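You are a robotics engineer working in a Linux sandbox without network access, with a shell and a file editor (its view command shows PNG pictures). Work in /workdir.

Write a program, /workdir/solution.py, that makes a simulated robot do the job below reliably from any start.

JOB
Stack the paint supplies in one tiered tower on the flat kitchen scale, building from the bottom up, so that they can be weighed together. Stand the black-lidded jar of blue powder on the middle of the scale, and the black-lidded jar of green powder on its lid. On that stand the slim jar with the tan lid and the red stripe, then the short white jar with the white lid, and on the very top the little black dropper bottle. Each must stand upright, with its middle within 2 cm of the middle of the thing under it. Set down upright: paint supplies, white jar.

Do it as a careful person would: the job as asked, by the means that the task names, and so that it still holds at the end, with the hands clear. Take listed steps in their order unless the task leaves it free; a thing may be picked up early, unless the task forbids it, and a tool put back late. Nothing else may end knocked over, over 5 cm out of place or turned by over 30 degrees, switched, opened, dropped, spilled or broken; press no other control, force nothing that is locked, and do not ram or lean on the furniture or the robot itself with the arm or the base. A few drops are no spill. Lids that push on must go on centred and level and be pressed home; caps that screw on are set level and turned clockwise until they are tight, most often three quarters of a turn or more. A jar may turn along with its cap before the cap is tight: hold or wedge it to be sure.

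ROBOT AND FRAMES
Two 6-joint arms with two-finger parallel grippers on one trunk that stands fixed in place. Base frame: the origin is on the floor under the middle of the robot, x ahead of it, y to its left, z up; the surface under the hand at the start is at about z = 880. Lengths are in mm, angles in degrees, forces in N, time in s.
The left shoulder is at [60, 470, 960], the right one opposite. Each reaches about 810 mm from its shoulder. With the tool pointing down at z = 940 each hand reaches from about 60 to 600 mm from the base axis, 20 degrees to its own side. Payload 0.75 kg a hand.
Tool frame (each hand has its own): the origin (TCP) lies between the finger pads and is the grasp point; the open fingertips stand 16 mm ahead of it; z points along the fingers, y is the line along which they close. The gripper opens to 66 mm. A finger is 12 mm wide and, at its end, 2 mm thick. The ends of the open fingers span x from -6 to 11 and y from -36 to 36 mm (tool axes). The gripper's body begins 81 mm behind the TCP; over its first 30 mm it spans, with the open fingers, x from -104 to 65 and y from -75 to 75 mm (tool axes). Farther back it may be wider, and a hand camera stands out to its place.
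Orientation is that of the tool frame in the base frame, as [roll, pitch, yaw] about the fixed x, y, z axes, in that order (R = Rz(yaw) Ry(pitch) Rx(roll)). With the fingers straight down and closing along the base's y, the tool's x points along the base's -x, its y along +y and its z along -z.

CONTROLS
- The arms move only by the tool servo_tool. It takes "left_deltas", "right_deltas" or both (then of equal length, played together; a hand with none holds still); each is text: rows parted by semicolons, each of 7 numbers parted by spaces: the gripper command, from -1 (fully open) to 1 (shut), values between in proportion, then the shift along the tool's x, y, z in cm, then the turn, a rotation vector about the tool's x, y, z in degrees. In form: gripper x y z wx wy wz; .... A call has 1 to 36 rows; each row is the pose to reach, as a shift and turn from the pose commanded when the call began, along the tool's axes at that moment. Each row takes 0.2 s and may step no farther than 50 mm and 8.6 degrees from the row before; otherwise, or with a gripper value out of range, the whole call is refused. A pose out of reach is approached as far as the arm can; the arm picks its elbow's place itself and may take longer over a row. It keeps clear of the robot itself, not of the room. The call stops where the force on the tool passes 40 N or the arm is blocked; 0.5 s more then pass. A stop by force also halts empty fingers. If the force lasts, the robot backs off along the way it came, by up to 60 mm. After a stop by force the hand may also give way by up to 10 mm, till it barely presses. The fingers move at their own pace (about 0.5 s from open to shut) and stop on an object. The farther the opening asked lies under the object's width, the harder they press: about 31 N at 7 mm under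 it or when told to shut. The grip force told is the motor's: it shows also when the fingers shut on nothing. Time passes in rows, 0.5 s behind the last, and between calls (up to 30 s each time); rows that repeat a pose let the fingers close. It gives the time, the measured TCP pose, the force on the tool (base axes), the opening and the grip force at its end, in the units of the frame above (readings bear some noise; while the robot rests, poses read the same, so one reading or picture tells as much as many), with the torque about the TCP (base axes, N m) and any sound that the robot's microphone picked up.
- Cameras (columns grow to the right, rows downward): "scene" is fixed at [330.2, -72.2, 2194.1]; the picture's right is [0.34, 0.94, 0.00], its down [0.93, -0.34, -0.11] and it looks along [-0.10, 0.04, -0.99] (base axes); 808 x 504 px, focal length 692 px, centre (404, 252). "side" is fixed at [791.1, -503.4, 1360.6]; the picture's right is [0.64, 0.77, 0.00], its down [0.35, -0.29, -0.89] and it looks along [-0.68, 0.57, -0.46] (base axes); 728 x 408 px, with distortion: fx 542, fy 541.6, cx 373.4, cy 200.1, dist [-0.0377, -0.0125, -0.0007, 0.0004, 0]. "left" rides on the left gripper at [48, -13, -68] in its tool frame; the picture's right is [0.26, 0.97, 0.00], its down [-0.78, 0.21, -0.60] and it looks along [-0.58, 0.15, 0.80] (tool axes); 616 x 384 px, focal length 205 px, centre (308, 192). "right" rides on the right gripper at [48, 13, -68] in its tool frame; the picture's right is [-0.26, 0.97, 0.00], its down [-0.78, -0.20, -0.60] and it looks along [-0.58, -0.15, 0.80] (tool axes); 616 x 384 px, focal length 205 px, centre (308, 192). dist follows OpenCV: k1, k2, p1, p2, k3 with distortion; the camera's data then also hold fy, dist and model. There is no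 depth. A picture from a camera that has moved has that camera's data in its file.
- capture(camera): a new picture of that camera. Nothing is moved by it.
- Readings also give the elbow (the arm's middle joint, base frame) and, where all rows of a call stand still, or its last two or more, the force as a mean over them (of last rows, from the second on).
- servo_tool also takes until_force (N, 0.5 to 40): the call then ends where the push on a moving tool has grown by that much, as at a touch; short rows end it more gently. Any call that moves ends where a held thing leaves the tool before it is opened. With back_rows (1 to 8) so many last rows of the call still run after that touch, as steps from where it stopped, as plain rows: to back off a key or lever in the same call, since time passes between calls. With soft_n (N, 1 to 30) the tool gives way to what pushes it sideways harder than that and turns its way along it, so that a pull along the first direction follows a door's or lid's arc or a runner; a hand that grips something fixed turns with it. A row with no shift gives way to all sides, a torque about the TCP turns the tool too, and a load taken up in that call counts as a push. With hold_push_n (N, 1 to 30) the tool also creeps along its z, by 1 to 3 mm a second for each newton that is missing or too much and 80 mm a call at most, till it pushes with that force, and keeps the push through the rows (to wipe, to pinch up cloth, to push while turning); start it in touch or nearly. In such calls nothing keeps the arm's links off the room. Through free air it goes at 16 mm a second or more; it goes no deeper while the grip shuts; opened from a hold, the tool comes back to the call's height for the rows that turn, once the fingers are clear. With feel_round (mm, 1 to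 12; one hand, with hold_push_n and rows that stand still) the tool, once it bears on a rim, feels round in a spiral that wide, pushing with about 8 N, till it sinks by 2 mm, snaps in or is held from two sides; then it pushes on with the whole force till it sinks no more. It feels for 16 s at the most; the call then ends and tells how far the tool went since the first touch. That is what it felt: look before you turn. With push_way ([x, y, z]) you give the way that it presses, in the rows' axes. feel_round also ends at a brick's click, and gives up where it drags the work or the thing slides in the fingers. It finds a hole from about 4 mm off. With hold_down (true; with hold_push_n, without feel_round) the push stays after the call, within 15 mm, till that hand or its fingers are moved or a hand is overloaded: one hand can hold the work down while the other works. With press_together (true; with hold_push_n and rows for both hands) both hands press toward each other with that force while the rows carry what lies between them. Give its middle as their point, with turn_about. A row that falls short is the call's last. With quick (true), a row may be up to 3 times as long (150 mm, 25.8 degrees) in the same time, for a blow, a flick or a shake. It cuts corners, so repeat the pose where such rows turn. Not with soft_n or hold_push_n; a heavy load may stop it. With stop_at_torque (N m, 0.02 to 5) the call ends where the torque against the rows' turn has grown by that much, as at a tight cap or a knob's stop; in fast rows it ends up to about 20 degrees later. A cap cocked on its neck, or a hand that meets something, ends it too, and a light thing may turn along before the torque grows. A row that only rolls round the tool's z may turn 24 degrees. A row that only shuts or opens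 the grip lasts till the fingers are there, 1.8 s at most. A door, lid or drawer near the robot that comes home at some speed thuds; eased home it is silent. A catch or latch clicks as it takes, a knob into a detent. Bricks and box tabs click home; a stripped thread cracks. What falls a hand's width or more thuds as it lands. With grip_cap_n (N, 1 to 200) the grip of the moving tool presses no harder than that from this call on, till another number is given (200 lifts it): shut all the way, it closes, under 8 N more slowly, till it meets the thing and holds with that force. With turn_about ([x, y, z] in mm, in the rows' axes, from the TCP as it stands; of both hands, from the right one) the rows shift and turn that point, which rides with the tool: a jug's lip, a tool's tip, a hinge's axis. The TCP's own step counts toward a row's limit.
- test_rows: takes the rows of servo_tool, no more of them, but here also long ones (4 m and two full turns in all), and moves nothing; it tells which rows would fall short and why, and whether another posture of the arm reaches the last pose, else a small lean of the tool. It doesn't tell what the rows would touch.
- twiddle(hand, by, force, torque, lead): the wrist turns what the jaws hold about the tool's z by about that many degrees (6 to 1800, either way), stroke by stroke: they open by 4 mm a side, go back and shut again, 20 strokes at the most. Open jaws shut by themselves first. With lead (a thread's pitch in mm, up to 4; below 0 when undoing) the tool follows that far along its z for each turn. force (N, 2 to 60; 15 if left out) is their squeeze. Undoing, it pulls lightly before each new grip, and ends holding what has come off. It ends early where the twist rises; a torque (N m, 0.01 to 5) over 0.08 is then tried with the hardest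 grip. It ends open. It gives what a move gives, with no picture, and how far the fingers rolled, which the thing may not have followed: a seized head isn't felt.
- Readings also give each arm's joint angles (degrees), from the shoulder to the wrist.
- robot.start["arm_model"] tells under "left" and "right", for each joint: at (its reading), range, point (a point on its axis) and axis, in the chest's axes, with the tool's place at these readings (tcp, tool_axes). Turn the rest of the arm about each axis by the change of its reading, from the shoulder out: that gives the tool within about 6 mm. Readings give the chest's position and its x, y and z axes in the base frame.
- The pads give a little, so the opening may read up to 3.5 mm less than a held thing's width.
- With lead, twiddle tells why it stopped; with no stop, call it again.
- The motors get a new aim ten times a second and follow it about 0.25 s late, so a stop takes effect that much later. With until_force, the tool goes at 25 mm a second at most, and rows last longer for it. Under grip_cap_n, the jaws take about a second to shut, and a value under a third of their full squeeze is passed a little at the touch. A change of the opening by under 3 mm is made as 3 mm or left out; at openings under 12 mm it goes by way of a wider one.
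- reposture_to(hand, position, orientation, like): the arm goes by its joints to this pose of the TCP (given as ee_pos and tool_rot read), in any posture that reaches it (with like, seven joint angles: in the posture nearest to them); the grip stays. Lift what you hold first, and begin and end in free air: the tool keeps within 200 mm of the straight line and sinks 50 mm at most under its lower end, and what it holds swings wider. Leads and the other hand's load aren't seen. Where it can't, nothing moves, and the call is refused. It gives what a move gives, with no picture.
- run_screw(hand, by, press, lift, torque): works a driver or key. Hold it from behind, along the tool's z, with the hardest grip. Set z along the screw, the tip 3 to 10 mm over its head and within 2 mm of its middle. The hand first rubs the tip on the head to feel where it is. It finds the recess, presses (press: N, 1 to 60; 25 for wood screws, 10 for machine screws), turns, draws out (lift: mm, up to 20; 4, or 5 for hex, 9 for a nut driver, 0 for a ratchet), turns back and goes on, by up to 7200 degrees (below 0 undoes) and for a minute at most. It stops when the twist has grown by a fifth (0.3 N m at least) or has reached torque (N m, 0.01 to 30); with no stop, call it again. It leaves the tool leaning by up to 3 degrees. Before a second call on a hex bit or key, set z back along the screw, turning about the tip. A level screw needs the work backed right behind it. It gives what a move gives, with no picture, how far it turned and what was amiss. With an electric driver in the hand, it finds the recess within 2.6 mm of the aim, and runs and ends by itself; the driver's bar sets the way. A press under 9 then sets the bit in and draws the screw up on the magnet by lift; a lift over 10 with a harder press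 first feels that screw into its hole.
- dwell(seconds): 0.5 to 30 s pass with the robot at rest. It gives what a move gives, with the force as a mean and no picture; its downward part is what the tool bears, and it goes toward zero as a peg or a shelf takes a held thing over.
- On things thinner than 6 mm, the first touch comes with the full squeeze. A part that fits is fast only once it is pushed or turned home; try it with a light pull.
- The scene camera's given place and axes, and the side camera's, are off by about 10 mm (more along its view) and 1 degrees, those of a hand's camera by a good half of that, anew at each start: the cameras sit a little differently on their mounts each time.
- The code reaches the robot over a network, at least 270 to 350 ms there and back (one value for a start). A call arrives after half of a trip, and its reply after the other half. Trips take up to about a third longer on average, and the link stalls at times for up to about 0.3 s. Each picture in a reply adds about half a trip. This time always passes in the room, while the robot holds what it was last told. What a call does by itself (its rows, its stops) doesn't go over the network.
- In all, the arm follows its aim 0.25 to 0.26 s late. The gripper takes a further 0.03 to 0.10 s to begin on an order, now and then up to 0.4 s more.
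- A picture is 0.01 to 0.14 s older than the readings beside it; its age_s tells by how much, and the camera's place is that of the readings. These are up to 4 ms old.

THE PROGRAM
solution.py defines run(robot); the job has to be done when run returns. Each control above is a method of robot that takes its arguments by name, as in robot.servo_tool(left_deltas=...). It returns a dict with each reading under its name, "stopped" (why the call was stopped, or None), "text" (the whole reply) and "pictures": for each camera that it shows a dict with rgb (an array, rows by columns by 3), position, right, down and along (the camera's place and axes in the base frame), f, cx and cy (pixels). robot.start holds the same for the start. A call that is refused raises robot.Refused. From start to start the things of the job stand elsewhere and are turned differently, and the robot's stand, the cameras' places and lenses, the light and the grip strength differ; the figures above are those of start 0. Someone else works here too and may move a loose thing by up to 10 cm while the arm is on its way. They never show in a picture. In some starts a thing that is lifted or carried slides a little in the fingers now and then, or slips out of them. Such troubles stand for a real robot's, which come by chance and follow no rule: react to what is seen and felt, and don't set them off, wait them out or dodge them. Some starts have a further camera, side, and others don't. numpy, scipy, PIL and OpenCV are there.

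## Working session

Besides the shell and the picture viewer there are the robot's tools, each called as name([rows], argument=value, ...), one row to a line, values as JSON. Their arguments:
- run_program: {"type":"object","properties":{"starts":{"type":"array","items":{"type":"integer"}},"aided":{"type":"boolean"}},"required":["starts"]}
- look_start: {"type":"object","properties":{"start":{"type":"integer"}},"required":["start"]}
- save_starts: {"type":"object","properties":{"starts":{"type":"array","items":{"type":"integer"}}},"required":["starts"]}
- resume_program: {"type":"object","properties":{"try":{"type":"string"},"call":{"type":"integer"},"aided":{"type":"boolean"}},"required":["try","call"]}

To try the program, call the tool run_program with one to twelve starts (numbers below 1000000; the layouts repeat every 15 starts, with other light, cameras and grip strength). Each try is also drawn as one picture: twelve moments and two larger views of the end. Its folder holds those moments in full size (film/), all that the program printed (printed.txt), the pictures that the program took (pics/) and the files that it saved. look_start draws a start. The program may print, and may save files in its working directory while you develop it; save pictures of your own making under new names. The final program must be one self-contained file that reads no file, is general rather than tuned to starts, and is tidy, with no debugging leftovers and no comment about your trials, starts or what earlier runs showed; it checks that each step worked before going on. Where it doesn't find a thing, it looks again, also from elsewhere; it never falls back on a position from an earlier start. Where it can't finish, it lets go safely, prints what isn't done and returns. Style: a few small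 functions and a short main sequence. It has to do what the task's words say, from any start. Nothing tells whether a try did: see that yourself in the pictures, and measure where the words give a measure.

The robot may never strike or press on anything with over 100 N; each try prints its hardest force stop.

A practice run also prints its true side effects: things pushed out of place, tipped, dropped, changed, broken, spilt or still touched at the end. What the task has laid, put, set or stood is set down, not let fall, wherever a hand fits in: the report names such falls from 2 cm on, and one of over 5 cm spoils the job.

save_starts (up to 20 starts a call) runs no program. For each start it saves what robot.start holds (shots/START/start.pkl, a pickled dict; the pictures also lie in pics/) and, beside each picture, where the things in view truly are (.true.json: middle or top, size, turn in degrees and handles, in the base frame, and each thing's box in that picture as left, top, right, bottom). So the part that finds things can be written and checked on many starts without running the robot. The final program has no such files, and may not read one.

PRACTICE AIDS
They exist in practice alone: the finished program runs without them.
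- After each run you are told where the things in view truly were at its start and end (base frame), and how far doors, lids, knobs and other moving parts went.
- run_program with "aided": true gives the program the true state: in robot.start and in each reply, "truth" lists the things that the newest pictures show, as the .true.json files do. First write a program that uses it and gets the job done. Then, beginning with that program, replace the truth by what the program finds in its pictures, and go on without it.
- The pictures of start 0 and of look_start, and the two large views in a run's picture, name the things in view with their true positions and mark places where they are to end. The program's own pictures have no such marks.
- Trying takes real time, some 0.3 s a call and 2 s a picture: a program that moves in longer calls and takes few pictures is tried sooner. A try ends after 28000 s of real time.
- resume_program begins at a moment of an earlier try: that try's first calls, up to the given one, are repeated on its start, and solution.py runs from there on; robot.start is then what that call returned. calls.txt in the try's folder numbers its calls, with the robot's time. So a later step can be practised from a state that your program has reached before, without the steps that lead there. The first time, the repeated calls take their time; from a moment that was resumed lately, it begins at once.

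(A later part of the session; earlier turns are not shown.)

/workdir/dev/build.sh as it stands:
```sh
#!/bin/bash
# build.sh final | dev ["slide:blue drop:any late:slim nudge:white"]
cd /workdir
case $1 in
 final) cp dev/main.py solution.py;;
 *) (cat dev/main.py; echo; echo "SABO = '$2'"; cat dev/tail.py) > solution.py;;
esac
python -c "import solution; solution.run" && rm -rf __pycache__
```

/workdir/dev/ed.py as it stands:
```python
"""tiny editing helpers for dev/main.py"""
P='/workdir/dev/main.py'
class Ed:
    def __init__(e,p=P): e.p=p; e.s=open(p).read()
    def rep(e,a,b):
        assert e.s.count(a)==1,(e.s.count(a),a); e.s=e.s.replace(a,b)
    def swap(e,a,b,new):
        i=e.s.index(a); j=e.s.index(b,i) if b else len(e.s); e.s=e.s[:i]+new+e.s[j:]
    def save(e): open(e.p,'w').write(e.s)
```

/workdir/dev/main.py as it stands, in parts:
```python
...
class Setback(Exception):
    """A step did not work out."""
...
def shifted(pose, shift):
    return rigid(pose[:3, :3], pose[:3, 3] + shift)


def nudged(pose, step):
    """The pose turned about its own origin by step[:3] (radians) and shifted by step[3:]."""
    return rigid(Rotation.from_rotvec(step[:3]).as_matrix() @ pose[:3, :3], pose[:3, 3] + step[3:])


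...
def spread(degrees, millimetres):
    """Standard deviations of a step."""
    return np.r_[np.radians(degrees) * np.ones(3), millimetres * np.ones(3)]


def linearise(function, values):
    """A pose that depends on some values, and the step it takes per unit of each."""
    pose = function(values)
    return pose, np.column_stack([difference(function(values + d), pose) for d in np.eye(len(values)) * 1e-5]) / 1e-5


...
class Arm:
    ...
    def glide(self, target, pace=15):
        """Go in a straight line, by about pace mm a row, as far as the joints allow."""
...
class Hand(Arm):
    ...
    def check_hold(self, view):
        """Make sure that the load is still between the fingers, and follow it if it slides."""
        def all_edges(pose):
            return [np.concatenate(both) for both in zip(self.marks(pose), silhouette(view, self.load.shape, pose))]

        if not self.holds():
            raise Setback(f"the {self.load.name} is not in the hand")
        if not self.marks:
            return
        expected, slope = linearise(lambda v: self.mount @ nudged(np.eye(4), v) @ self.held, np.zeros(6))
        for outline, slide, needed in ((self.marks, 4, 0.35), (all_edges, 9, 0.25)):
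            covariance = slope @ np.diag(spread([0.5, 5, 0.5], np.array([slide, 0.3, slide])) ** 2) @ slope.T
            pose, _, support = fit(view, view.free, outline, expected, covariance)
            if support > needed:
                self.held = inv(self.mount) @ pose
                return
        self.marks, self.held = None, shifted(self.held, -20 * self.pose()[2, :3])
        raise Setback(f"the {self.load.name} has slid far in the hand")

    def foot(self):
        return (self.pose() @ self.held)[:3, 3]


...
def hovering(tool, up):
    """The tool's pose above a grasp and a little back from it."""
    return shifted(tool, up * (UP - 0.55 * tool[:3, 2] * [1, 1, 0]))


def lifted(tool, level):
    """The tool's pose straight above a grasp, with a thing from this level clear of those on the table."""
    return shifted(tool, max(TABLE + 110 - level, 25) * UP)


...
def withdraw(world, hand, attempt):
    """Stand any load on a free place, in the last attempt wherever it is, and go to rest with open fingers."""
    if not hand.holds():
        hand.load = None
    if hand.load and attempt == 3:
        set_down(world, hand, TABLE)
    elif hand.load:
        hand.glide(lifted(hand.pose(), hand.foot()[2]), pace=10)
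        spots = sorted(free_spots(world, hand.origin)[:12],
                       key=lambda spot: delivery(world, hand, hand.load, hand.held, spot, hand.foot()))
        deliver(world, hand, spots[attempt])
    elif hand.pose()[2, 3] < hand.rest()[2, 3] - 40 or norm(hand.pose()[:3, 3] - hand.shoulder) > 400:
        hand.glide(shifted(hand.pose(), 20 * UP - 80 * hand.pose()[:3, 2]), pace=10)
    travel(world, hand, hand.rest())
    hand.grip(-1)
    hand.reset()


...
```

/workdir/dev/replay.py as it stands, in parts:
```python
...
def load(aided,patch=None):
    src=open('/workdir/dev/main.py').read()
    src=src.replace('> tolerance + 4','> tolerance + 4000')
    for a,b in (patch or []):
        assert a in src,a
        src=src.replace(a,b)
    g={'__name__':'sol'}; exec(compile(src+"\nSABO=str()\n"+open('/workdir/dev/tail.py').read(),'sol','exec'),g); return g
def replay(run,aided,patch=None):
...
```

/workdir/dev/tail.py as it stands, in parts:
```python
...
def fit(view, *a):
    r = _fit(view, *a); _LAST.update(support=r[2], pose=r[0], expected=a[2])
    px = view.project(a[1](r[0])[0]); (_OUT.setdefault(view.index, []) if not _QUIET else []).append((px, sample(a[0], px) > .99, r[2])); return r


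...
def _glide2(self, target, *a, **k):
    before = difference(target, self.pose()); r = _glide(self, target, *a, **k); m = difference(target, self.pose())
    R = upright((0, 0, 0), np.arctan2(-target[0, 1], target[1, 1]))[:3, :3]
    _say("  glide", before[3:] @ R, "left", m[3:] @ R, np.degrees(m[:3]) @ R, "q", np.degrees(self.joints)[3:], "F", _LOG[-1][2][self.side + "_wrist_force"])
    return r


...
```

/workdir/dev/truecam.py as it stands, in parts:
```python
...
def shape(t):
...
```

```bash
cd /workdir; for r in runs/016_start{4,5,6}; do echo == $r; grep -E "SABO|PRINT|PLAN|hold" $r/trace.txt | awk '/hold/{n++; if(n>2 && n%3) next} /PLAN/{n=0} {print}' | cut -c1-175; done
```

```text
== runs/016_start4
[5] PLAN blue powder jar left cost 6.0 height 44 tilt 50 q [ 62.4  -5.2 134.   -1.1  11.1   1. ] spot [381.5 -52.7 897.9]   offs []
[16]   hold blue po open=53.5 s=0.64 foot [241.8 120.7 880.2] in [28.1  0.  33.9] lean [-0.1  0. ] err [ 0.8 -2.3  0.2] tilt 0
[16] SABO slide blue powder jar 25.7 1.9
[22]   hold blue po open=53.5 s=0.31 foot [240.6 122.3 991.4] in [41.9  0.2 53.6] lean [ 0.3 -1.3] err [ 0.6 -1.7  1.4] tilt 0
[24]   hold blue po open=53.5 s=0.31 foot [ 243.8  -34.1 1006. ] in [41.6  0.3 56.9] lean [-1.1  1.9] err [ 0.8 -5.1  1. ] tilt 2
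[29]   hold blue po open=53.5 s=0.30 foot [380.2 -53.9 902.7] in [41.6  0.1 57.1] lean [-0.   0.3] err [-0.8 -3.9  4.7] tilt 1
[40] PLAN green powder jar right cost 6.6 height 44 tilt 50 q [ 43.6  -3.4 131.8  -0.4  11.4   0.4] spot [383.1 -57.8 986.9]   offs [4.4]
[52]   hold green p open=53.5 s=0.63 foot [ 352.7 -190.2  880.1] in [29.2 -0.2 34. ] lean [-0.1 -0.3] err [-0.3 -4.2  0.1] tilt 0
[52] SABO slide green powder jar 19.9 -5.3
[58]   hold green p open=53.5 s=0.27 foot [ 350.8 -191.5  990.3] in [47.6  0.2 44.2] lean [1.7 0.8] err [-1.2 -4.5  0.3] tilt 0
[60]   hold green p open=53.5 s=0.28 foot [ 406.7 -195.5 1024.3] in [47.5  0.2 44.3] lean [-0.1  0.4] err [-1.3 -4.5  1.3] tilt 2
[62] PRINT the green powder jar has slid far in the hand
[70]   hold green p open=53.5 s=-1.00 foot [ 271.4 -211.5  904.9] in [62.2  0.2 57.8] lean [-0.2 -0.5] err [ -1.6  -2.5 -18.1] tilt 2
[86]   hold green p open=53.5 s=-1.00 foot [ 272.  -205.3  862.1] in [62.2  0.2 57.8] lean [-0.8 -1.2] err [ -1.   -0.3 -17.9] tilt 0
[96] PLAN green powder jar right cost 5.4 height 44 tilt 50 q [ 51.  -16.  144.5   0.5  11.7  -0.2] spot [382.8 -56.9 986.6]   offs [4.6]
[107]   hold green p open=53.9 s=0.63 foot [ 271.5 -206.5  880.1] in [29.7 -0.2 33.6] lean [-0.2 -0.1] err [-1.5 -3.5  0.1] tilt 0
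[109]   hold green p open=53.9 s=0.51 foot [ 270.1 -207.9  987.1] in [29.8 -0.3 33.6] lean [0.1 0.3] err [-0.9 -3.9 -0.9] tilt 0
[111]   hold green p open=53.9 s=0.48 foot [ 407.9 -194.7 1022.9] in [29.8 -0.3 33.6] lean [-0.4 -0.1] err [-1.1 -4.7 -0.1] tilt 1
[116]   hold green p open=53.9 s=0.50 foot [382.  -56.4 991.8] in [29.8 -0.3 33.6] lean [0.3 0. ] err [ 0.  -3.4 -1.2] tilt 1
[128] PLAN slim jar right cost 3.7 height 46 tilt 50 q [ 24.1 -46.5 162.4  -0.3  24.3   0.4] spot [ 384.2  -57.4 1075.2]   offs [4.8 2. ]
[142]   hold slim ja open=37.8 s=0.66 foot [ 260.  -379.8  879.9] in [30.  -0.2 35.4] lean [0.1 0.1] err [-2.  -3.8 -0.1] tilt 0
[142] SABO slide slim jar 18.5 -3.1
[148]   hold slim ja open=38.1 s=0.31 foot [ 258.5 -380.4  990.5] in [46.2  0.4 46.7] lean [-0.8 -0.7] err [-1.5 -3.4  0.5] tilt 1
[150]   hold slim ja open=38.1 s=0.31 foot [ 407.1 -191.1 1110.8] in [45.6  0.5 46.6] lean [-1.  -0.2] err [ 0.1 -4.1  2.8] tilt 2
[155]   hold slim ja open=38.1 s=0.32 foot [ 383.   -57.6 1080. ] in [46.4  0.4 46.5] lean [0.8 0.9] err [-0.  -5.6  4. ] tilt 2
[166] PLAN white jar left cost 13.5 height 26 tilt 35 q [ 41.3  18.9 113.9   1.7  -7.6  -1.7] spot [ 380.8  -59.2 1161.6]   offs [4.8 1.9 4.3]
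[178]   hold white j open=31.8 s=0.63 foot [461.8 117.  880.8] in [22.2 -0.2 14.9] lean [-0.7  0.5] err [ 1.8 -3.   0.8] tilt 0
[178] SABO slide white jar 4.9 -2.4
[184]   hold white j open=30.8 s=0.47 foot [459.5 118.1 988.8] in [27.2 -0.5 15.8] lean [-0.9  0.4] err [ 1.5 -2.9  0.8] tilt 0
[186]   hold white j open=30.8 s=0.50 foot [ 420.1   70.9 1198.2] in [27.3 -0.5 15.6] lean [-0.1 -0.8] err [-0.9 -2.1  4.2] tilt 1
[192]   hold white j open=30.8 s=0.51 foot [ 380.2  -58.  1186.7] in [27.3 -0.6 15.6] lean [-0.6  0.6] err [-1.8 -3.   0.7] tilt 1
[197]   hold white j open=30.8 s=0.50 foot [ 379.1  -58.6 1173.4] in [27.4 -0.6 15.6] lean [-0.2 -0. ] err [-1.9 -4.6 -0.6] tilt 0
[205]   hold white j open=30.8 s=0.50 foot [ 380.   -58.5 1162.6] in [27.3 -0.5 15.5] lean [-0.2  0.4] err [-2.  -4.5 -0.4] tilt 0
[212] PLAN dropper bottle left cost 12.9 height 26 tilt 30 q [ 35.2   4.  142.5   0.  -26.7   0.1] spot [ 381.   -59.  1198.9]   offs [4.6 1.9 3.7 0.9]
[223]   hold dropper open=19.2 s=0.68 foot [401.7 227.5 879.7] in [23.7  0.1 12.9] lean [ 0.4 -0.3] err [ 1.7 -2.5 -0.3] tilt 0
[223] SABO slide dropper bottle 14.5 5.9
[229]   hold dropper open=14.3 s=0.44 foot [397.9 227.9 987.8] in [37.5 -0.4 22.8] lean [-0.5  1.3] err [ 0.9 -3.1 -0.2] tilt 2
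[231]   hold dropper open=14.3 s=0.43 foot [ 423.8   71.1 1235.2] in [37.5 -0.9 22.7] lean [0.3 0.4] err [-1.2 -3.9  1.2] tilt 2
== runs/016_start5
[5] PLAN blue powder jar left cost 5.8 height 44 tilt 50 q [ 36.4 -13.7 142.6   0.9  11.1  -1.2] spot [367.   -8.5 897.8]   offs []
[20]   hold blue po open=55.0 s=0.63 foot [339.6 262.7 880.2] in [29.1  0.  34.9] lean [-0.3  0.2] err [3.6 0.7 0.2] tilt 0
[20] SABO slide blue powder jar 22.2 -2.8
[26]   hold blue po open=42.6 s=0.20 foot [342.  260.2 991.4] in [42.7  0.2 49.5] lean [-2.2  2.2] err [11.  -4.8 18.4] tilt 5
[26] PRINT the blue powder jar has slid far in the hand
[29]   hold blue po open=42.6 s=-1.00 foot [ 343.5  310.3 1003.4] in [42.7  0.2 49.5] lean [ 0.2 -0.3] err [ 8.5 -3.7 16.4] tilt 2
[34]   hold blue po open=42.6 s=-1.00 foot [339.1 176.5 900.4] in [42.7  0.2 49.5] lean [ 0.  -0.7] err [ 8.1 -3.5 15.4] tilt 1
[40]   hold blue po open=42.6 s=-1.00 foot [342.7 171.4 893.7] in [42.7  0.2 49.5] lean [-0.8  1.2] err [ 9.7 -6.6 13.7] tilt 0
[42] PRINT the left hand did not get to its place
[47]   hold blue po open=42.6 s=-1.00 foot [342.  174.7 905.1] in [42.7  0.2 49.5] lean [-0.3  0.5] err [ 8.  -6.3 15.1] tilt 1
[52]   hold blue po open=42.6 s=-1.00 foot [341.6 172.5 892.9] in [42.7  0.2 49.5] lean [-0.8  0.8] err [ 9.6 -6.5 12.9] tilt 0
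[56] PRINT the left hand did not get to its place
[59]   hold blue po open=42.6 s=-1.00 foot [ 351.8  276.3 1007.3] in [42.7  0.2 49.5] lean [0.8 0. ] err [ 9.8 -5.7 14.3] tilt 1
[64]   hold blue po open=42.6 s=-1.00 foot [341.5 137.1 893.1] in [42.7  0.2 49.5] lean [-0.8  1. ] err [ 9.5 -7.9 13.1] tilt 0
[70]   hold blue po open=42.6 s=-1.00 foot [341.7 137.9 892.7] in [42.7  0.2 49.5] lean [-0.7  0.8] err [ 8.7 -7.1 12.7] tilt 0
[70] PRINT the left hand did not get to its place
[87] PLAN blue powder jar left cost 6.7 height 44 tilt 50 q [ 49.6   1.  126.5   1.   12.3  -1.4] spot [367.3 -12.3 898.1]   offs []
[98]   hold blue po open=54.7 s=0.62 foot [338.1 141.5 880.1] in [28.8  0.1 33.2] lean [-0.2  0.1] err [ 5.1 -2.5  0.1] tilt 0
[100]   hold blue po open=54.7 s=0.54 foot [339.7 141.4 990.6] in [28.9  0.2 33.2] lean [-0.2 -0.3] err [ 5.7 -2.6 -0.4] tilt 0
[102]   hold blue po open=54.7 s=0.53 foot [ 405.9  123.1 1006.3] in [28.8  0.1 33.2] lean [-0.5  0. ] err [ 4.9 -2.9  0.3] tilt 0
[107]   hold blue po open=54.7 s=0.50 foot [366.6 -11.2 902.1] in [28.8  0.  33.2] lean [-0.3 -0.8] err [ 2.6 -5.2  0.1] tilt 1
[117]   hold blue po open=54.7 s=0.49 foot [368.  -13.6 897.2] in [28.9  0.1 33.2] lean [-0.4  0.3] err [ 3.  -6.6 -0.8] tilt 0
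[124] PLAN green powder jar right cost 8.8 height 79 tilt 55 q [ 39.2   5.4 110.5  -0.3  29.3   0.4] spot [368.3 -11.9 987. ]   offs [2.1]
[139]   hold green p open=48.1 s=0.61 foot [ 424.4 -174.   879.8] in [45.4  0.  63.5] lean [-0.2 -0.3] err [ 0.4 -7.  -0.2] tilt 0
[139] SABO slide green powder jar 3.6 3.2
[145]   hold green p open=45.8 s=0.40 foot [ 423.7 -176.2  988.9] in [40.6 -0.4 69. ] lean [-0.  -0.1] err [ 0.7 -7.2  0.9] tilt 0
[147]   hold green p open=45.8 s=0.39 foot [ 403.7 -149.8 1024.5] in [40.6 -0.5 69. ] lean [-0.4  0.1] err [-0.3 -9.8  3.5] tilt 0
[152]   hold green p open=45.5 s=0.42 foot [366.2 -15.1 991.2] in [40.8 -0.5 69.3] lean [-0.1  0.1] err [ 2.2 -6.1 -0.8] tilt 0
[167] PLAN slim jar right cost 5.5 height 46 tilt 45 q [ 41.6 -10.7 142.    0.1   3.9  -0. ] spot [ 368.5  -13.8 1075.9]   offs [2.4 1.3]
[183]   hold slim ja open=39.1 s=0.63 foot [ 335.5 -226.9  880.5] in [32.1  0.2 31.9] lean [-0.1 -0.1] err [-0.5 -6.9  0.5] tilt 0
[183] SABO slide slim jar 16.3 -1.3
[189]   hold slim ja open=38.9 s=0.36 foot [ 334.  -227.1  991.2] in [42.9  0.3 41.2] lean [-0.2 -0.4] err [-1.  -7.1  1.2] tilt 0
[191]   hold slim ja open=38.9 s=0.35 foot [ 403.4 -146.7 1108.9] in [42.7  0.3 41.4] lean [-0.1 -0.2] err [ 0.4 -7.7  1.9] tilt 1
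[196]   hold slim ja open=38.9 s=0.33 foot [ 370.5  -11.  1082.4] in [42.7  0.2 41.5] lean [-0.2 -0.4] err [ 2.5 -4.  -0.6] tilt 1
[209] PLAN white jar left cost 10.5 height 26 tilt 40 q [ 37.   14.7 117.7   1.6  -2.4  -1.8] spot [ 367.3  -17.6 1162.3]   offs [2.3 1.7 4.9]
[223]   hold white j open=33.6 s=0.63 foot [464.4 165.9 880.1] in [18.7  0.2 17.6] lean [ 0.1 -0.1] err [ 3.4 -5.1  0.1] tilt 1
[223] SABO slide white jar 4.8 5.1
[229]   hold white j open=33.4 s=0.45 foot [467.1 168.2 992.7] in [17.4  0.  22.7] lean [0.2 0.3] err [ 5.1 -3.8 -0.3] tilt 0
[231]   hold white j open=33.4 s=0.48 foot [ 403.7  111.8 1195.8] in [17.5 -0.1 22.7] lean [ 0.3 -0.3] err [ 3.7 -4.2  0.8] tilt 1
[237]   hold white j open=33.4 s=0.47 foot [ 366.7  -17.1 1187.2] in [17.5  0.  22.9] lean [-0.2 -0.1] err [ 1.7 -6.1 -0.8] tilt 1
[242]   hold white j open=33.4 s=0.47 foot [ 366.9  -17.4 1173.3] in [17.6 -0.  22.8] lean [-0.3  0.6] err [ 1.9 -6.4  0.3] tilt 2
[251]   hold white j open=33.4 s=0.47 foot [ 367.9  -18.9 1162.3] in [17.6  0.  22.7] lean [-0.3  0.4] err [ 0.9 -5.9 -0.7] tilt 1
[258] PLAN dropper bottle left cost 8.6 height 26 tilt 30 q [ 29.1   1.  147.3  -0.6 -28.5   0.5] spot [ 370.1  -20.  1199.5]   offs [2.3 1.7 3.8 4.1]
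[274]   hold dropper open=19.1 s=0.68 foot [405.1 275.7 879.6] in [23.9  0.1 13.5] lean [-0.2  0.1] err [ 5.1 -4.3 -0.4] tilt 0
[274] SABO slide dropper bottle 18.2 2.1
[280]   hold dropper open=15.0 s=0.44 foot [404.9 277.4 987.8] in [40.8  0.4 24.1] lean [-1.7  0.4] err [ 5.9 -3.6 -0.2] tilt 0
[282]   hold dropper open=15.0 s=0.44 foot [ 409.4  112.  1235.1] in [40.9  0.6 24.2] lean [ 0.3 -0.8] err [ 4.4 -5.  -0.9] tilt 2
[287]   hold dropper open=15.0 s=0.38 foot [ 370.7  -20.6 1207.5] in [37.8  0.5 26. ] lean [-1.1  0.9] err [ 3.7 -6.6  2.5] tilt 6
[299] PRINT The tower is complete.
== runs/016_start6
[5] PLAN blue powder jar left cost 5.5 height 44 tilt 50 q [ 54.  -12.1 141.3  -2.   10.7   2.2] spot [319.  -54.6 897.8]   offs []
[17]   hold blue po open=54.7 s=0.65 foot [272.8 184.6 880.2] in [28.4 -0.2 34. ] lean [-0.2  0.2] err [-4.2  1.6  0.2] tilt 0
[17] SABO slide blue powder jar 16.3 -5.0
[23]   hold blue po open=54.3 s=0.35 foot [268.6 181.4 988.8] in [45.7 -0.3 42.7] lean [0.5 0.6] err [-5.4  2.4  1.8] tilt 1
[25]   hold blue po open=54.3 s=0.37 foot [ 376.3   75.5 1006.6] in [45.7 -0.2 42.7] lean [ 0.1 -0.2] err [-3.7  4.5  2.6] tilt 0
[30]   hold blue po open=54.3 s=0.36 foot [320.1 -51.6 901.7] in [45.7 -0.2 42.6] lean [ 0.1 -0.3] err [-1.9  0.4  2.7] tilt 1
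[43] PLAN green powder jar right cost 8.8 height 44 tilt 55 q [ 30.1  13.1 107.2  15.8  26.3 -24.5] spot [319.9 -56.9 986.9]   offs [1.5]
[56]   hold green p open=54.5 s=0.63 foot [ 476.9 -200.9  879.8] in [25.8 -0.  37. ] lean [-0.1  0. ] err [ 0.9  0.1 -0.2] tilt 0
[56] SABO slide green powder jar 22.3 0.5
[62]   hold green p open=54.3 s=0.39 foot [ 476.4 -199.9  987.6] in [37.4  0.5 57.1] lean [-0.9 -1.1] err [ 0.4  1.1 -0.4] tilt 0
[64]   hold green p open=54.3 s=0.42 foot [ 355.9 -189.1 1024.9] in [37.4  0.4 56.2] lean [-0.   0.2] err [-2.1 -0.1  2.9] tilt 1
[69]   hold green p open=54.3 s=0.41 foot [320.2 -56.6 994. ] in [37.5  0.3 56.2] lean [-0.1  0.3] err [-1.8  1.4 -0. ] tilt 2
[81] PLAN slim jar right cost 5.8 height 46 tilt 45 q [ 41.7  -8.1 139.4  -2.    3.7   2.1] spot [ 318.4  -57.8 1075.9]   offs [1.6 4. ]
[94]   hold slim ja open=39.1 s=0.66 foot [ 345.1 -214.8  880.3] in [31.9 -0.3 32.8] lean [ 0.  -0.1] err [0.1 1.2 0.3] tilt 0
[94] SABO slide slim jar 15.5 5.5
[100]   hold slim ja open=39.1 s=0.40 foot [ 346.7 -214.1  990.8] in [35.1  0.5 47.8] lean [-1.6 -1.7] err [-0.3  2.9  1.8] tilt 1
[102]   hold slim ja open=39.1 s=0.39 foot [ 354.1 -188.7 1113.2] in [35.1  0.7 47.9] lean [0.6 0.3] err [-1.9  2.3  4.2] tilt 2
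[107]   hold slim ja open=39.1 s=0.39 foot [ 319.7  -57.  1081.2] in [35.2  0.4 48. ] lean [-0.1  0.2] err [-1.3  2.   0.2] tilt 2
[118] PLAN white jar left cost 11.2 height 31 tilt 35 q [ 36.8  13.  122.7   1.3 -10.9  -1.3] spot [ 318.8  -59.  1162.3]   offs [2.3 3.1 1.8]
[132]   hold white j open=31.1 s=0.64 foot [459.6 174.1 880.2] in [26.3 -0.1 18.3] lean [-0.1 -0.1] err [-1.4  3.1  0.2] tilt 0
[132] SABO slide white jar 2.9 5.5
[138]   hold white j open=32.7 s=0.42 foot [456.9 175.2 987.6] in [27.6 -0.1 22.4] lean [ 0.6 -0.1] err [-1.1  4.2  0.6] tilt 0
[140]   hold white j open=32.7 s=0.42 foot [ 368.1   67.1 1198.8] in [27.9 -0.1 22.5] lean [ 0.2 -0.8] err [-0.9  4.1  1.8] tilt 1
[145]   hold white j open=32.7 s=0.41 foot [ 319.4  -59.7 1164.6] in [27.8 -0.  22.3] lean [-0. -0.] err [-1.6  1.3  0.6] tilt 1
[151]   hold white j open=32.7 s=0.42 foot [ 318.8  -60.4 1168.6] in [27.9  0.  22.4] lean [0.  0.5] err [-1.2  0.6  0.6] tilt 1
[163] PLAN dropper bottle left cost 8.8 height 26 tilt 30 q [ 28.8  -0.5 149.2   0.  -29.   -0.1] spot [ 318.8  -61.  1199.6]   offs [2.2 2.7 1.8 2.4]
[177]   hold dropper open=18.4 s=0.70 foot [399.8 285.  879.5] in [23.4  0.  13.4] lean [-0.3  0.1] err [-1.2  3.  -0.5] tilt 0
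[177] SABO slide dropper bottle 14.6 1.4
[183]   hold dropper open=13.8 s=0.35 foot [402.8 281.3 991.6] in [32.5  0.4 25.1] lean [-9.2  4.6] err [4.8 1.3 2.6] tilt 0
[185]   hold dropper open=13.8 s=0.48 foot [ 362.7   59.7 1231.2] in [37.8  0.3 21.2] lean [ 4.9 -6.3] err [-1.3  3.7  1.2] tilt 10
[190]   hold dropper open=13.8 s=0.45 foot [ 318.9  -60.2 1201.7] in [37.9  0.3 21.2] lean [ 0.7 -0.5] err [-1.1 -2.2 -2.3] tilt 2
[196]   hold dropper open=13.8 s=0.45 foot [ 319.7  -59.5 1207.6] in [38.2  0.4 20.9] lean [ 0.2 -0.9] err [-0.3 -1.5 -2.4] tilt 1
[208] PRINT The tower is complete.
```

```bash
cd /workdir && python - <<'E'
import sys; sys.path.insert(0,'dev')
from ed import Ed
e=Ed()
e.swap('''        expected, slope = linearise(lambda v: self.mount @ nudged(np.eye(4), v) @ self.held, np.zeros(6))
        for outline''','''        raise Setback(f"the {self.load.name} has slid far''','''        down = -self.pose()[2, :3] * self.load.shape.height
        for outline, slide, doubt, needed in ((self.marks, 0, 4, 0.35), (all_edges, 0.15, 9, 0.25)):
            expected, slope = linearise(lambda v: self.mount @ nudged(np.eye(4), v) @ self.held, np.r_[0, 0, 0, slide * down])
            covariance = slope @ np.diag(spread([0.5, 5, 0.5], np.array([doubt, 0.3, doubt])) ** 2) @ slope.T
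            pose, _, support = fit(view, view.free, outline, expected, covariance)
            if support > needed:
                self.held = inv(self.mount) @ pose
                return
        self.marks, self.held = None, shifted(self.held, down / 2)  # It may hang that low.
''')
e.rep("        hand.glide(lifted(hand.pose(), hand.foot()[2]), pace=10)\n","        hand.glide(lifted(hovering(hand.pose(), 30), hand.foot()[2] + 30), pace=10)\n")
e.save()
e=Ed('/workdir/dev/tail.py')
e.rep('''_LOG[-1][2][self.side + "_wrist_force"])''','''_LOG[-1][2].get(self.side + "_wrist_force"))''')
e.save()
E
dev/build.sh dev "drop:any drop:any"
```

```text
(no output)
```

run_program(starts=[8,10,11,12,13], aided=true)

```text
start 8: the program ran to its end; ended at 511 s after 287 calls; force stops 0; side effects: none; picture: runs/017_start8/film.png
truly, at the start (base frame, mm): powder paint jar middle [276.0, 233.0, 923.0], turned -40.0 degrees; kitchen scale middle [380.0, 0.0, 889.0], turned -90.0 degrees; powder paint jar middle [469.0, -228.0, 923.0], turned -15.0 degrees; lid middle [276.0, 233.0, 962.0], turned -40.0 degrees; pigment jar middle [401.0, -148.0, 921.0], turned -152.0 degrees; lid middle [469.0, -228.0, 962.0], turned -15.0 degrees; glitter jar middle [460.0, 170.0, 897.0], turned -90.0 degrees; lid middle [401.0, -148.0, 962.0], turned -152.0 degrees; scent dropper middle [400.0, 280.0, 902.0], turned -90.0 degrees; lid middle [460.0, 170.0, 913.0], turned -90.0 degrees; kitchen scale tare button middle [294.0, -55.0, 899.0], slid to -0.0 (shut 0.0, open 2.0); dropper cap middle [400.0, 280.0, 928.0], turned -90.0 degrees; bead string middle [535.0, 335.0, 896.0], turned -89.0 degrees; locking forceps middle [544.0, 42.0, 886.0], turned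 -76.0 degrees; gas valve knob middle [611.0, -232.0, 1076.0], turned to 90.0 degrees (shut 0.0, open 180.0); bead string middle [535.0, 331.0, 888.0], turned -89.0 degrees
truly, at the end (base frame, mm): powder paint jar middle [380.0, 1.0, 941.0], turned -40.0 degrees; kitchen scale middle [380.0, 0.0, 889.0], turned -90.0 degrees; powder paint jar middle [379.0, 1.0, 1030.0], turned 11.0 degrees; lid middle [380.0, 1.0, 980.0], turned -40.0 degrees; pigment jar middle [381.0, -1.0, 1118.0], turned -140.0 degrees; lid middle [379.0, 1.0, 1069.0], turned 11.0 degrees; glitter jar middle [384.0, -4.0, 1180.0], turned 80.0 degrees; lid middle [381.0, -1.0, 1159.0], turned -140.0 degrees; scent dropper middle [384.0, -4.0, 1223.0], turned -71.0 degrees; lid middle [384.0, -4.0, 1196.0], turned 80.0 degrees; kitchen scale tare button middle [294.0, -55.0, 899.0], slid to -0.0 (shut 0.0, open 2.0); bead string middle [535.0, 335.0, 896.0], turned -89.0 degrees; bead string middle [536.0, 344.0, 896.0], turned -89.0 degrees; dropper cap middle [384.0, -4.0, 1249.0], turned -71.0 degrees; skirt collar pack middle [535.0, 396.0, 897.0], turned -89.0 degrees; bead string middle [535.0, 331.0, 888.0], turned -89.0 degrees
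truly, parts that move: kitchen scale tare button slides from 0 (shut) to 2 (open) mm: -0 at the start, -0 to -0 on the way, -0 at the end; gas valve knob turns from 0 (shut) to 180 (open) degrees: 90 at the start, 90 to 90 on the way, 90 at the end; igniter button slides from 0 (shut) to 5 (open) mm: -0 at the start, -0 to -0 on the way, -0 at the end; forceps ring handle turns from 0 (shut) to 24 (open) degrees: 0 at the start, 0 to 0 on the way, 0 at the end; powder box latch turns from 0 (shut) to 115 (open) degrees: 115 at the start, 115 to 115 on the way, 115 at the end
the blue powder jar has slid far in the hand
the white jar is not in the hand
the dropper bottle is not in the hand
The tower is complete.

start 10: the program ran to its end; ended at 566 s after 247 calls; force stops 0; side effects: glitter jar tipped; glitter jar was dropped, not set down; picture: runs/017_start10/film.png
truly, at the start (base frame, mm): powder paint jar middle [317.0, 362.0, 923.0], turned -73.0 degrees; kitchen scale middle [290.0, 64.0, 889.0], turned -98.0 degrees; powder paint jar middle [386.0, -154.0, 923.0], turned -43.0 degrees; lid middle [317.0, 362.0, 962.0], turned -73.0 degrees; pigment jar middle [313.0, -120.0, 921.0], turned 91.0 degrees; lid middle [386.0, -154.0, 962.0], turned -44.0 degrees; glitter jar middle [460.0, 220.0, 897.0], turned -90.0 degrees; lid middle [313.0, -120.0, 962.0], turned 92.0 degrees; scent dropper middle [400.0, 330.0, 902.0], turned -90.0 degrees; lid middle [460.0, 220.0, 913.0], turned -90.0 degrees; dropper cap middle [400.0, 330.0, 928.0], turned -90.0 degrees; kitchen scale tare button middle [197.0, 22.0, 899.0], slid to -0.0 (shut 0.0, open 2.0); teaspoon middle [485.0, -470.0, 887.0], turned -82.0 degrees; jig middle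 [532.0, -450.0, 887.0], turned -85.0 degrees; jig middle [539.0, -517.0, 887.0], turned -81.0 degrees; locking forceps middle [544.0, 92.0, 886.0], turned -76.0 degrees
truly, at the end (base frame, mm): powder paint jar middle [294.0, 64.0, 941.0], turned -92.0 degrees; kitchen scale middle [290.0, 64.0, 889.0], turned -98.0 degrees; powder paint jar middle [292.0, 62.0, 1030.0], turned -40.0 degrees; lid middle [294.0, 64.0, 980.0], turned -92.0 degrees; pigment jar middle [289.0, 58.0, 1118.0], turned 105.0 degrees; lid middle [292.0, 62.0, 1069.0], turned -40.0 degrees; glitter jar middle [379.0, 305.0, 899.0], turned -143.0 degrees; lid middle [289.0, 58.0, 1159.0], turned 105.0 degrees; scent dropper middle [300.0, 248.0, 902.0], turned -171.0 degrees; lid middle [389.0, 293.0, 897.0], turned -143.0 degrees; dropper cap middle [300.0, 248.0, 928.0], turned -171.0 degrees; kitchen scale tare button middle [197.0, 22.0, 899.0], slid to -0.0 (shut 0.0, open 2.0); teaspoon middle [485.0, -470.0, 887.0], turned -82.0 degrees; bead string middle [535.0, 385.0, 896.0], turned -89.0 degrees; bead string middle [536.0, 394.0, 896.0], turned -89.0 degrees; bead string middle [535.0, 381.0, 888.0], turned -89.0 degrees
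truly, parts that move: kitchen scale tare button slides from 0 (shut) to 2 (open) mm: -0 at the start, -0 to -0 on the way, -0 at the end; forceps ring handle turns from 0 (shut) to 24 (open) degrees: 0 at the start, 0 to 0 on the way, 0 at the end; powder box latch turns from 0 (shut) to 115 (open) degrees: 115 at the start, 115 to 115 on the way, 115 at the end; gas valve knob turns from 0 (shut) to 180 (open) degrees: 90 at the start, 90 to 90 on the way, 90 at the end; igniter button slides from 0 (shut) to 5 (open) mm: -0 at the start, -0 to -0 on the way, -0 at the end
the blue powder jar is not in the hand
the white jar is not in the hand
the white jar is not where it was
no hand can get the white jar to its place
Not stacked: white jar, dropper bottle

start 11: the program ran to its end; ended at 407 s after 243 calls; force stops 0; side effects: none; picture: runs/017_start11/film.png
truly, at the start (base frame, mm): powder paint jar middle [323.0, 368.0, 923.0], turned 105.0 degrees; kitchen scale middle [380.0, 50.0, 889.0], turned -90.0 degrees; powder paint jar middle [418.0, -136.0, 923.0], turned -58.0 degrees; lid middle [323.0, 368.0, 962.0], turned 105.0 degrees; pigment jar middle [353.0, -248.0, 921.0], turned -92.0 degrees; lid middle [418.0, -136.0, 962.0], turned -59.0 degrees; glitter jar middle [460.0, 220.0, 897.0], turned -90.0 degrees; lid middle [353.0, -248.0, 962.0], turned -92.0 degrees; scent dropper middle [400.0, 330.0, 902.0], turned -90.0 degrees; lid middle [460.0, 220.0, 913.0], turned -90.0 degrees; dropper cap middle [400.0, 330.0, 928.0], turned -90.0 degrees; kitchen scale tare button middle [294.0, -5.0, 899.0], slid to -0.0 (shut 0.0, open 2.0); teaspoon middle [485.0, -470.0, 887.0], turned -82.0 degrees; locking forceps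 middle [544.0, 92.0, 886.0], turned -76.0 degrees; jig middle [532.0, -450.0, 887.0], turned -85.0 degrees; forceps ring handle middle [556.0, 114.0, 885.0], turned to 0.0 degrees (shut 0.0, open 24.0)
truly, at the end (base frame, mm): powder paint jar middle [382.0, 50.0, 941.0], turned 73.0 degrees; kitchen scale middle [380.0, 50.0, 889.0], turned -90.0 degrees; powder paint jar middle [382.0, 51.0, 1030.0], turned -33.0 degrees; lid middle [382.0, 50.0, 980.0], turned 73.0 degrees; pigment jar middle [382.0, 49.0, 1118.0], turned -71.0 degrees; lid middle [382.0, 51.0, 1069.0], turned -33.0 degrees; glitter jar middle [381.0, 49.0, 1180.0], turned -110.0 degrees; lid middle [382.0, 49.0, 1159.0], turned -71.0 degrees; scent dropper middle [380.0, 52.0, 1223.0], turned -81.0 degrees; lid middle [381.0, 49.0, 1196.0], turned -110.0 degrees; dropper cap middle [380.0, 52.0, 1249.0], turned -81.0 degrees; teaspoon middle [485.0, -470.0, 887.0], turned -82.0 degrees; kitchen scale tare button middle [294.0, -5.0, 899.0], slid to -0.0 (shut 0.0, open 2.0); bead string middle [535.0, 385.0, 896.0], turned -89.0 degrees; bead string middle [536.0, 394.0, 896.0], turned -89.0 degrees; bead string middle [535.0, 381.0, 888.0], turned -89.0 degrees
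truly, parts that move: kitchen scale tare button slides from 0 (shut) to 2 (open) mm: -0 at the start, -0 to -0 on the way, -0 at the end; forceps ring handle turns from 0 (shut) to 24 (open) degrees: 0 at the start, 0 to 0 on the way, 0 at the end; powder box latch turns from 0 (shut) to 115 (open) degrees: 115 at the start, 115 to 115 on the way, 115 at the end; gas valve knob turns from 0 (shut) to 180 (open) degrees: 90 at the start, 90 to 90 on the way, 90 at the end; igniter button slides from 0 (shut) to 5 (open) mm: -0 at the start, -0 to -0 on the way, -0 at the end
the dropper bottle is not in the hand
the dropper bottle is not in the hand
The tower is complete.

start 12: the program ran to its end; ended at 381 s after 236 calls; force stops 0; side effects: none; picture: runs/017_start12/film.png
truly, at the start (base frame, mm): powder paint jar middle [387.0, 363.0, 923.0], turned -49.0 degrees; kitchen scale middle [417.0, 37.0, 889.0], turned -103.0 degrees; powder paint jar middle [494.0, -135.0, 923.0], turned 70.0 degrees; lid middle [387.0, 363.0, 962.0], turned -49.0 degrees; pigment jar middle [382.0, -164.0, 921.0], turned -92.0 degrees; lid middle [494.0, -135.0, 962.0], turned 70.0 degrees; glitter jar middle [510.0, 220.0, 897.0], turned -90.0 degrees; lid middle [382.0, -164.0, 962.0], turned -92.0 degrees; scent dropper middle [450.0, 330.0, 902.0], turned -90.0 degrees; lid middle [510.0, 220.0, 913.0], turned -90.0 degrees; dropper cap middle [450.0, 330.0, 928.0], turned -90.0 degrees; kitchen scale tare button middle [321.0, 2.0, 899.0], slid to -0.0 (shut 0.0, open 2.0); teaspoon middle [535.0, -470.0, 887.0], turned -82.0 degrees; jig middle [582.0, -450.0, 887.0], turned -85.0 degrees; bronze powder box lid middle [350.0, -750.0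, 881.0], turned -90.0 degrees; locking forceps middle [594.0, 92.0, 886.0], turned -76.0 degrees
truly, at the end (base frame, mm): powder paint jar middle [419.0, 33.0, 941.0], turned -83.0 degrees; kitchen scale middle [417.0, 37.0, 889.0], turned -103.0 degrees; powder paint jar middle [419.0, 34.0, 1030.0], turned 95.0 degrees; lid middle [419.0, 33.0, 980.0], turned -83.0 degrees; pigment jar middle [421.0, 32.0, 1118.0], turned -81.0 degrees; lid middle [419.0, 34.0, 1069.0], turned 95.0 degrees; glitter jar middle [422.0, 33.0, 1180.0], turned -111.0 degrees; lid middle [421.0, 32.0, 1159.0], turned -81.0 degrees; scent dropper middle [418.0, 38.0, 1223.0], turned -103.0 degrees; lid middle [422.0, 33.0, 1196.0], turned -111.0 degrees; dropper cap middle [418.0, 38.0, 1249.0], turned -103.0 degrees; kitchen scale tare button middle [321.0, 2.0, 899.0], slid to -0.0 (shut 0.0, open 2.0)
truly, parts that move: kitchen scale tare button slides from 0 (shut) to 2 (open) mm: -0 at the start, -0 to -0 on the way, -0 at the end; forceps ring handle turns from 0 (shut) to 24 (open) degrees: 0 at the start, 0 to 0 on the way, 0 at the end; gas valve knob turns from 0 (shut) to 180 (open) degrees: 90 at the start, 90 to 90 on the way, 90 at the end; powder box latch turns from 0 (shut) to 115 (open) degrees: 115 at the start, 115 to 115 on the way, 115 at the end; igniter button slides from 0 (shut) to 5 (open) mm: -0 at the start, -0 to -0 on the way, -0 at the end
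the blue powder jar is not in the hand
the green powder jar is not in the hand
The tower is complete.

start 13: the program ran to its end; ended at 492 s after 265 calls; force stops 0; side effects: none; picture: runs/017_start13/film.png
truly, at the start (base frame, mm): powder paint jar middle [331.0, 239.0, 923.0], turned 35.0 degrees; kitchen scale middle [341.0, -37.0, 889.0], turned 89.0 degrees; powder paint jar middle [383.0, -187.0, 923.0], turned 9.0 degrees; lid middle [331.0, 239.0, 962.0], turned 35.0 degrees; pigment jar middle [335.0, -270.0, 921.0], turned 171.0 degrees; lid middle [383.0, -187.0, 962.0], turned 9.0 degrees; glitter jar middle [460.0, 170.0, 897.0], turned -90.0 degrees; lid middle [335.0, -270.0, 962.0], turned 171.0 degrees; scent dropper middle [400.0, 280.0, 902.0], turned -90.0 degrees; lid middle [460.0, 170.0, 913.0], turned -90.0 degrees; dropper cap middle [400.0, 280.0, 928.0], turned -90.0 degrees; kitchen scale tare button middle [428.0, 16.0, 899.0], slid to -0.0 (shut 0.0, open 2.0); gas valve knob middle [611.0, -232.0, 1076.0], turned to 90.0 degrees (shut 0.0, open 180.0); locking forceps middle [544.0, 42.0, 886.0], turned -76.0 degrees; igniter button middle [612.0, -269.0, 1096.0], slid to -0.0 (shut 0.0, open 5.0); gas torch middle [619.0, -262.0, 1109.0], turned -75.0 degrees
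truly, at the end (base frame, mm): powder paint jar middle [344.0, -41.0, 941.0], turned -16.0 degrees; kitchen scale middle [341.0, -37.0, 889.0], turned 89.0 degrees; powder paint jar middle [345.0, -40.0, 1030.0], turned 7.0 degrees; lid middle [344.0, -41.0, 980.0], turned -16.0 degrees; pigment jar middle [345.0, -40.0, 1118.0], turned -169.0 degrees; lid middle [345.0, -40.0, 1069.0], turned 7.0 degrees; glitter jar middle [346.0, -40.0, 1180.0], turned -115.0 degrees; lid middle [345.0, -40.0, 1159.0], turned -169.0 degrees; scent dropper middle [342.0, 103.0, 902.0], turned -53.0 degrees; lid middle [346.0, -40.0, 1196.0], turned -115.0 degrees; dropper cap middle [342.0, 103.0, 928.0], turned -53.0 degrees; bead string middle [535.0, 335.0, 896.0], turned -89.0 degrees; bead string middle [536.0, 344.0, 896.0], turned -89.0 degrees; skirt collar pack middle [535.0, 396.0, 897.0], turned -89.0 degrees; bead string middle [535.0, 331.0, 888.0], turned -89.0 degrees; bead string middle [537.0, 349.0, 888.0], turned -89.0 degrees
truly, parts that move: kitchen scale tare button slides from 0 (shut) to 2 (open) mm: -0 at the start, -0 to -0 on the way, -0 at the end; gas valve knob turns from 0 (shut) to 180 (open) degrees: 90 at the start, 90 to 90 on the way, 90 at the end; igniter button slides from 0 (shut) to 5 (open) mm: -0 at the start, -0 to -0 on the way, -0 at the end; forceps ring handle turns from 0 (shut) to 24 (open) degrees: 0 at the start, 0 to 0 on the way, 0 at the end; powder box latch turns from 0 (shut) to 115 (open) degrees: 115 at the start, 115 to 115 on the way, 115 at the end
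the blue powder jar is not in the hand
the green powder jar is not in the hand
the dropper bottle is not where it was
no hand can get the dropper bottle to its place
Not stacked: dropper bottle
```

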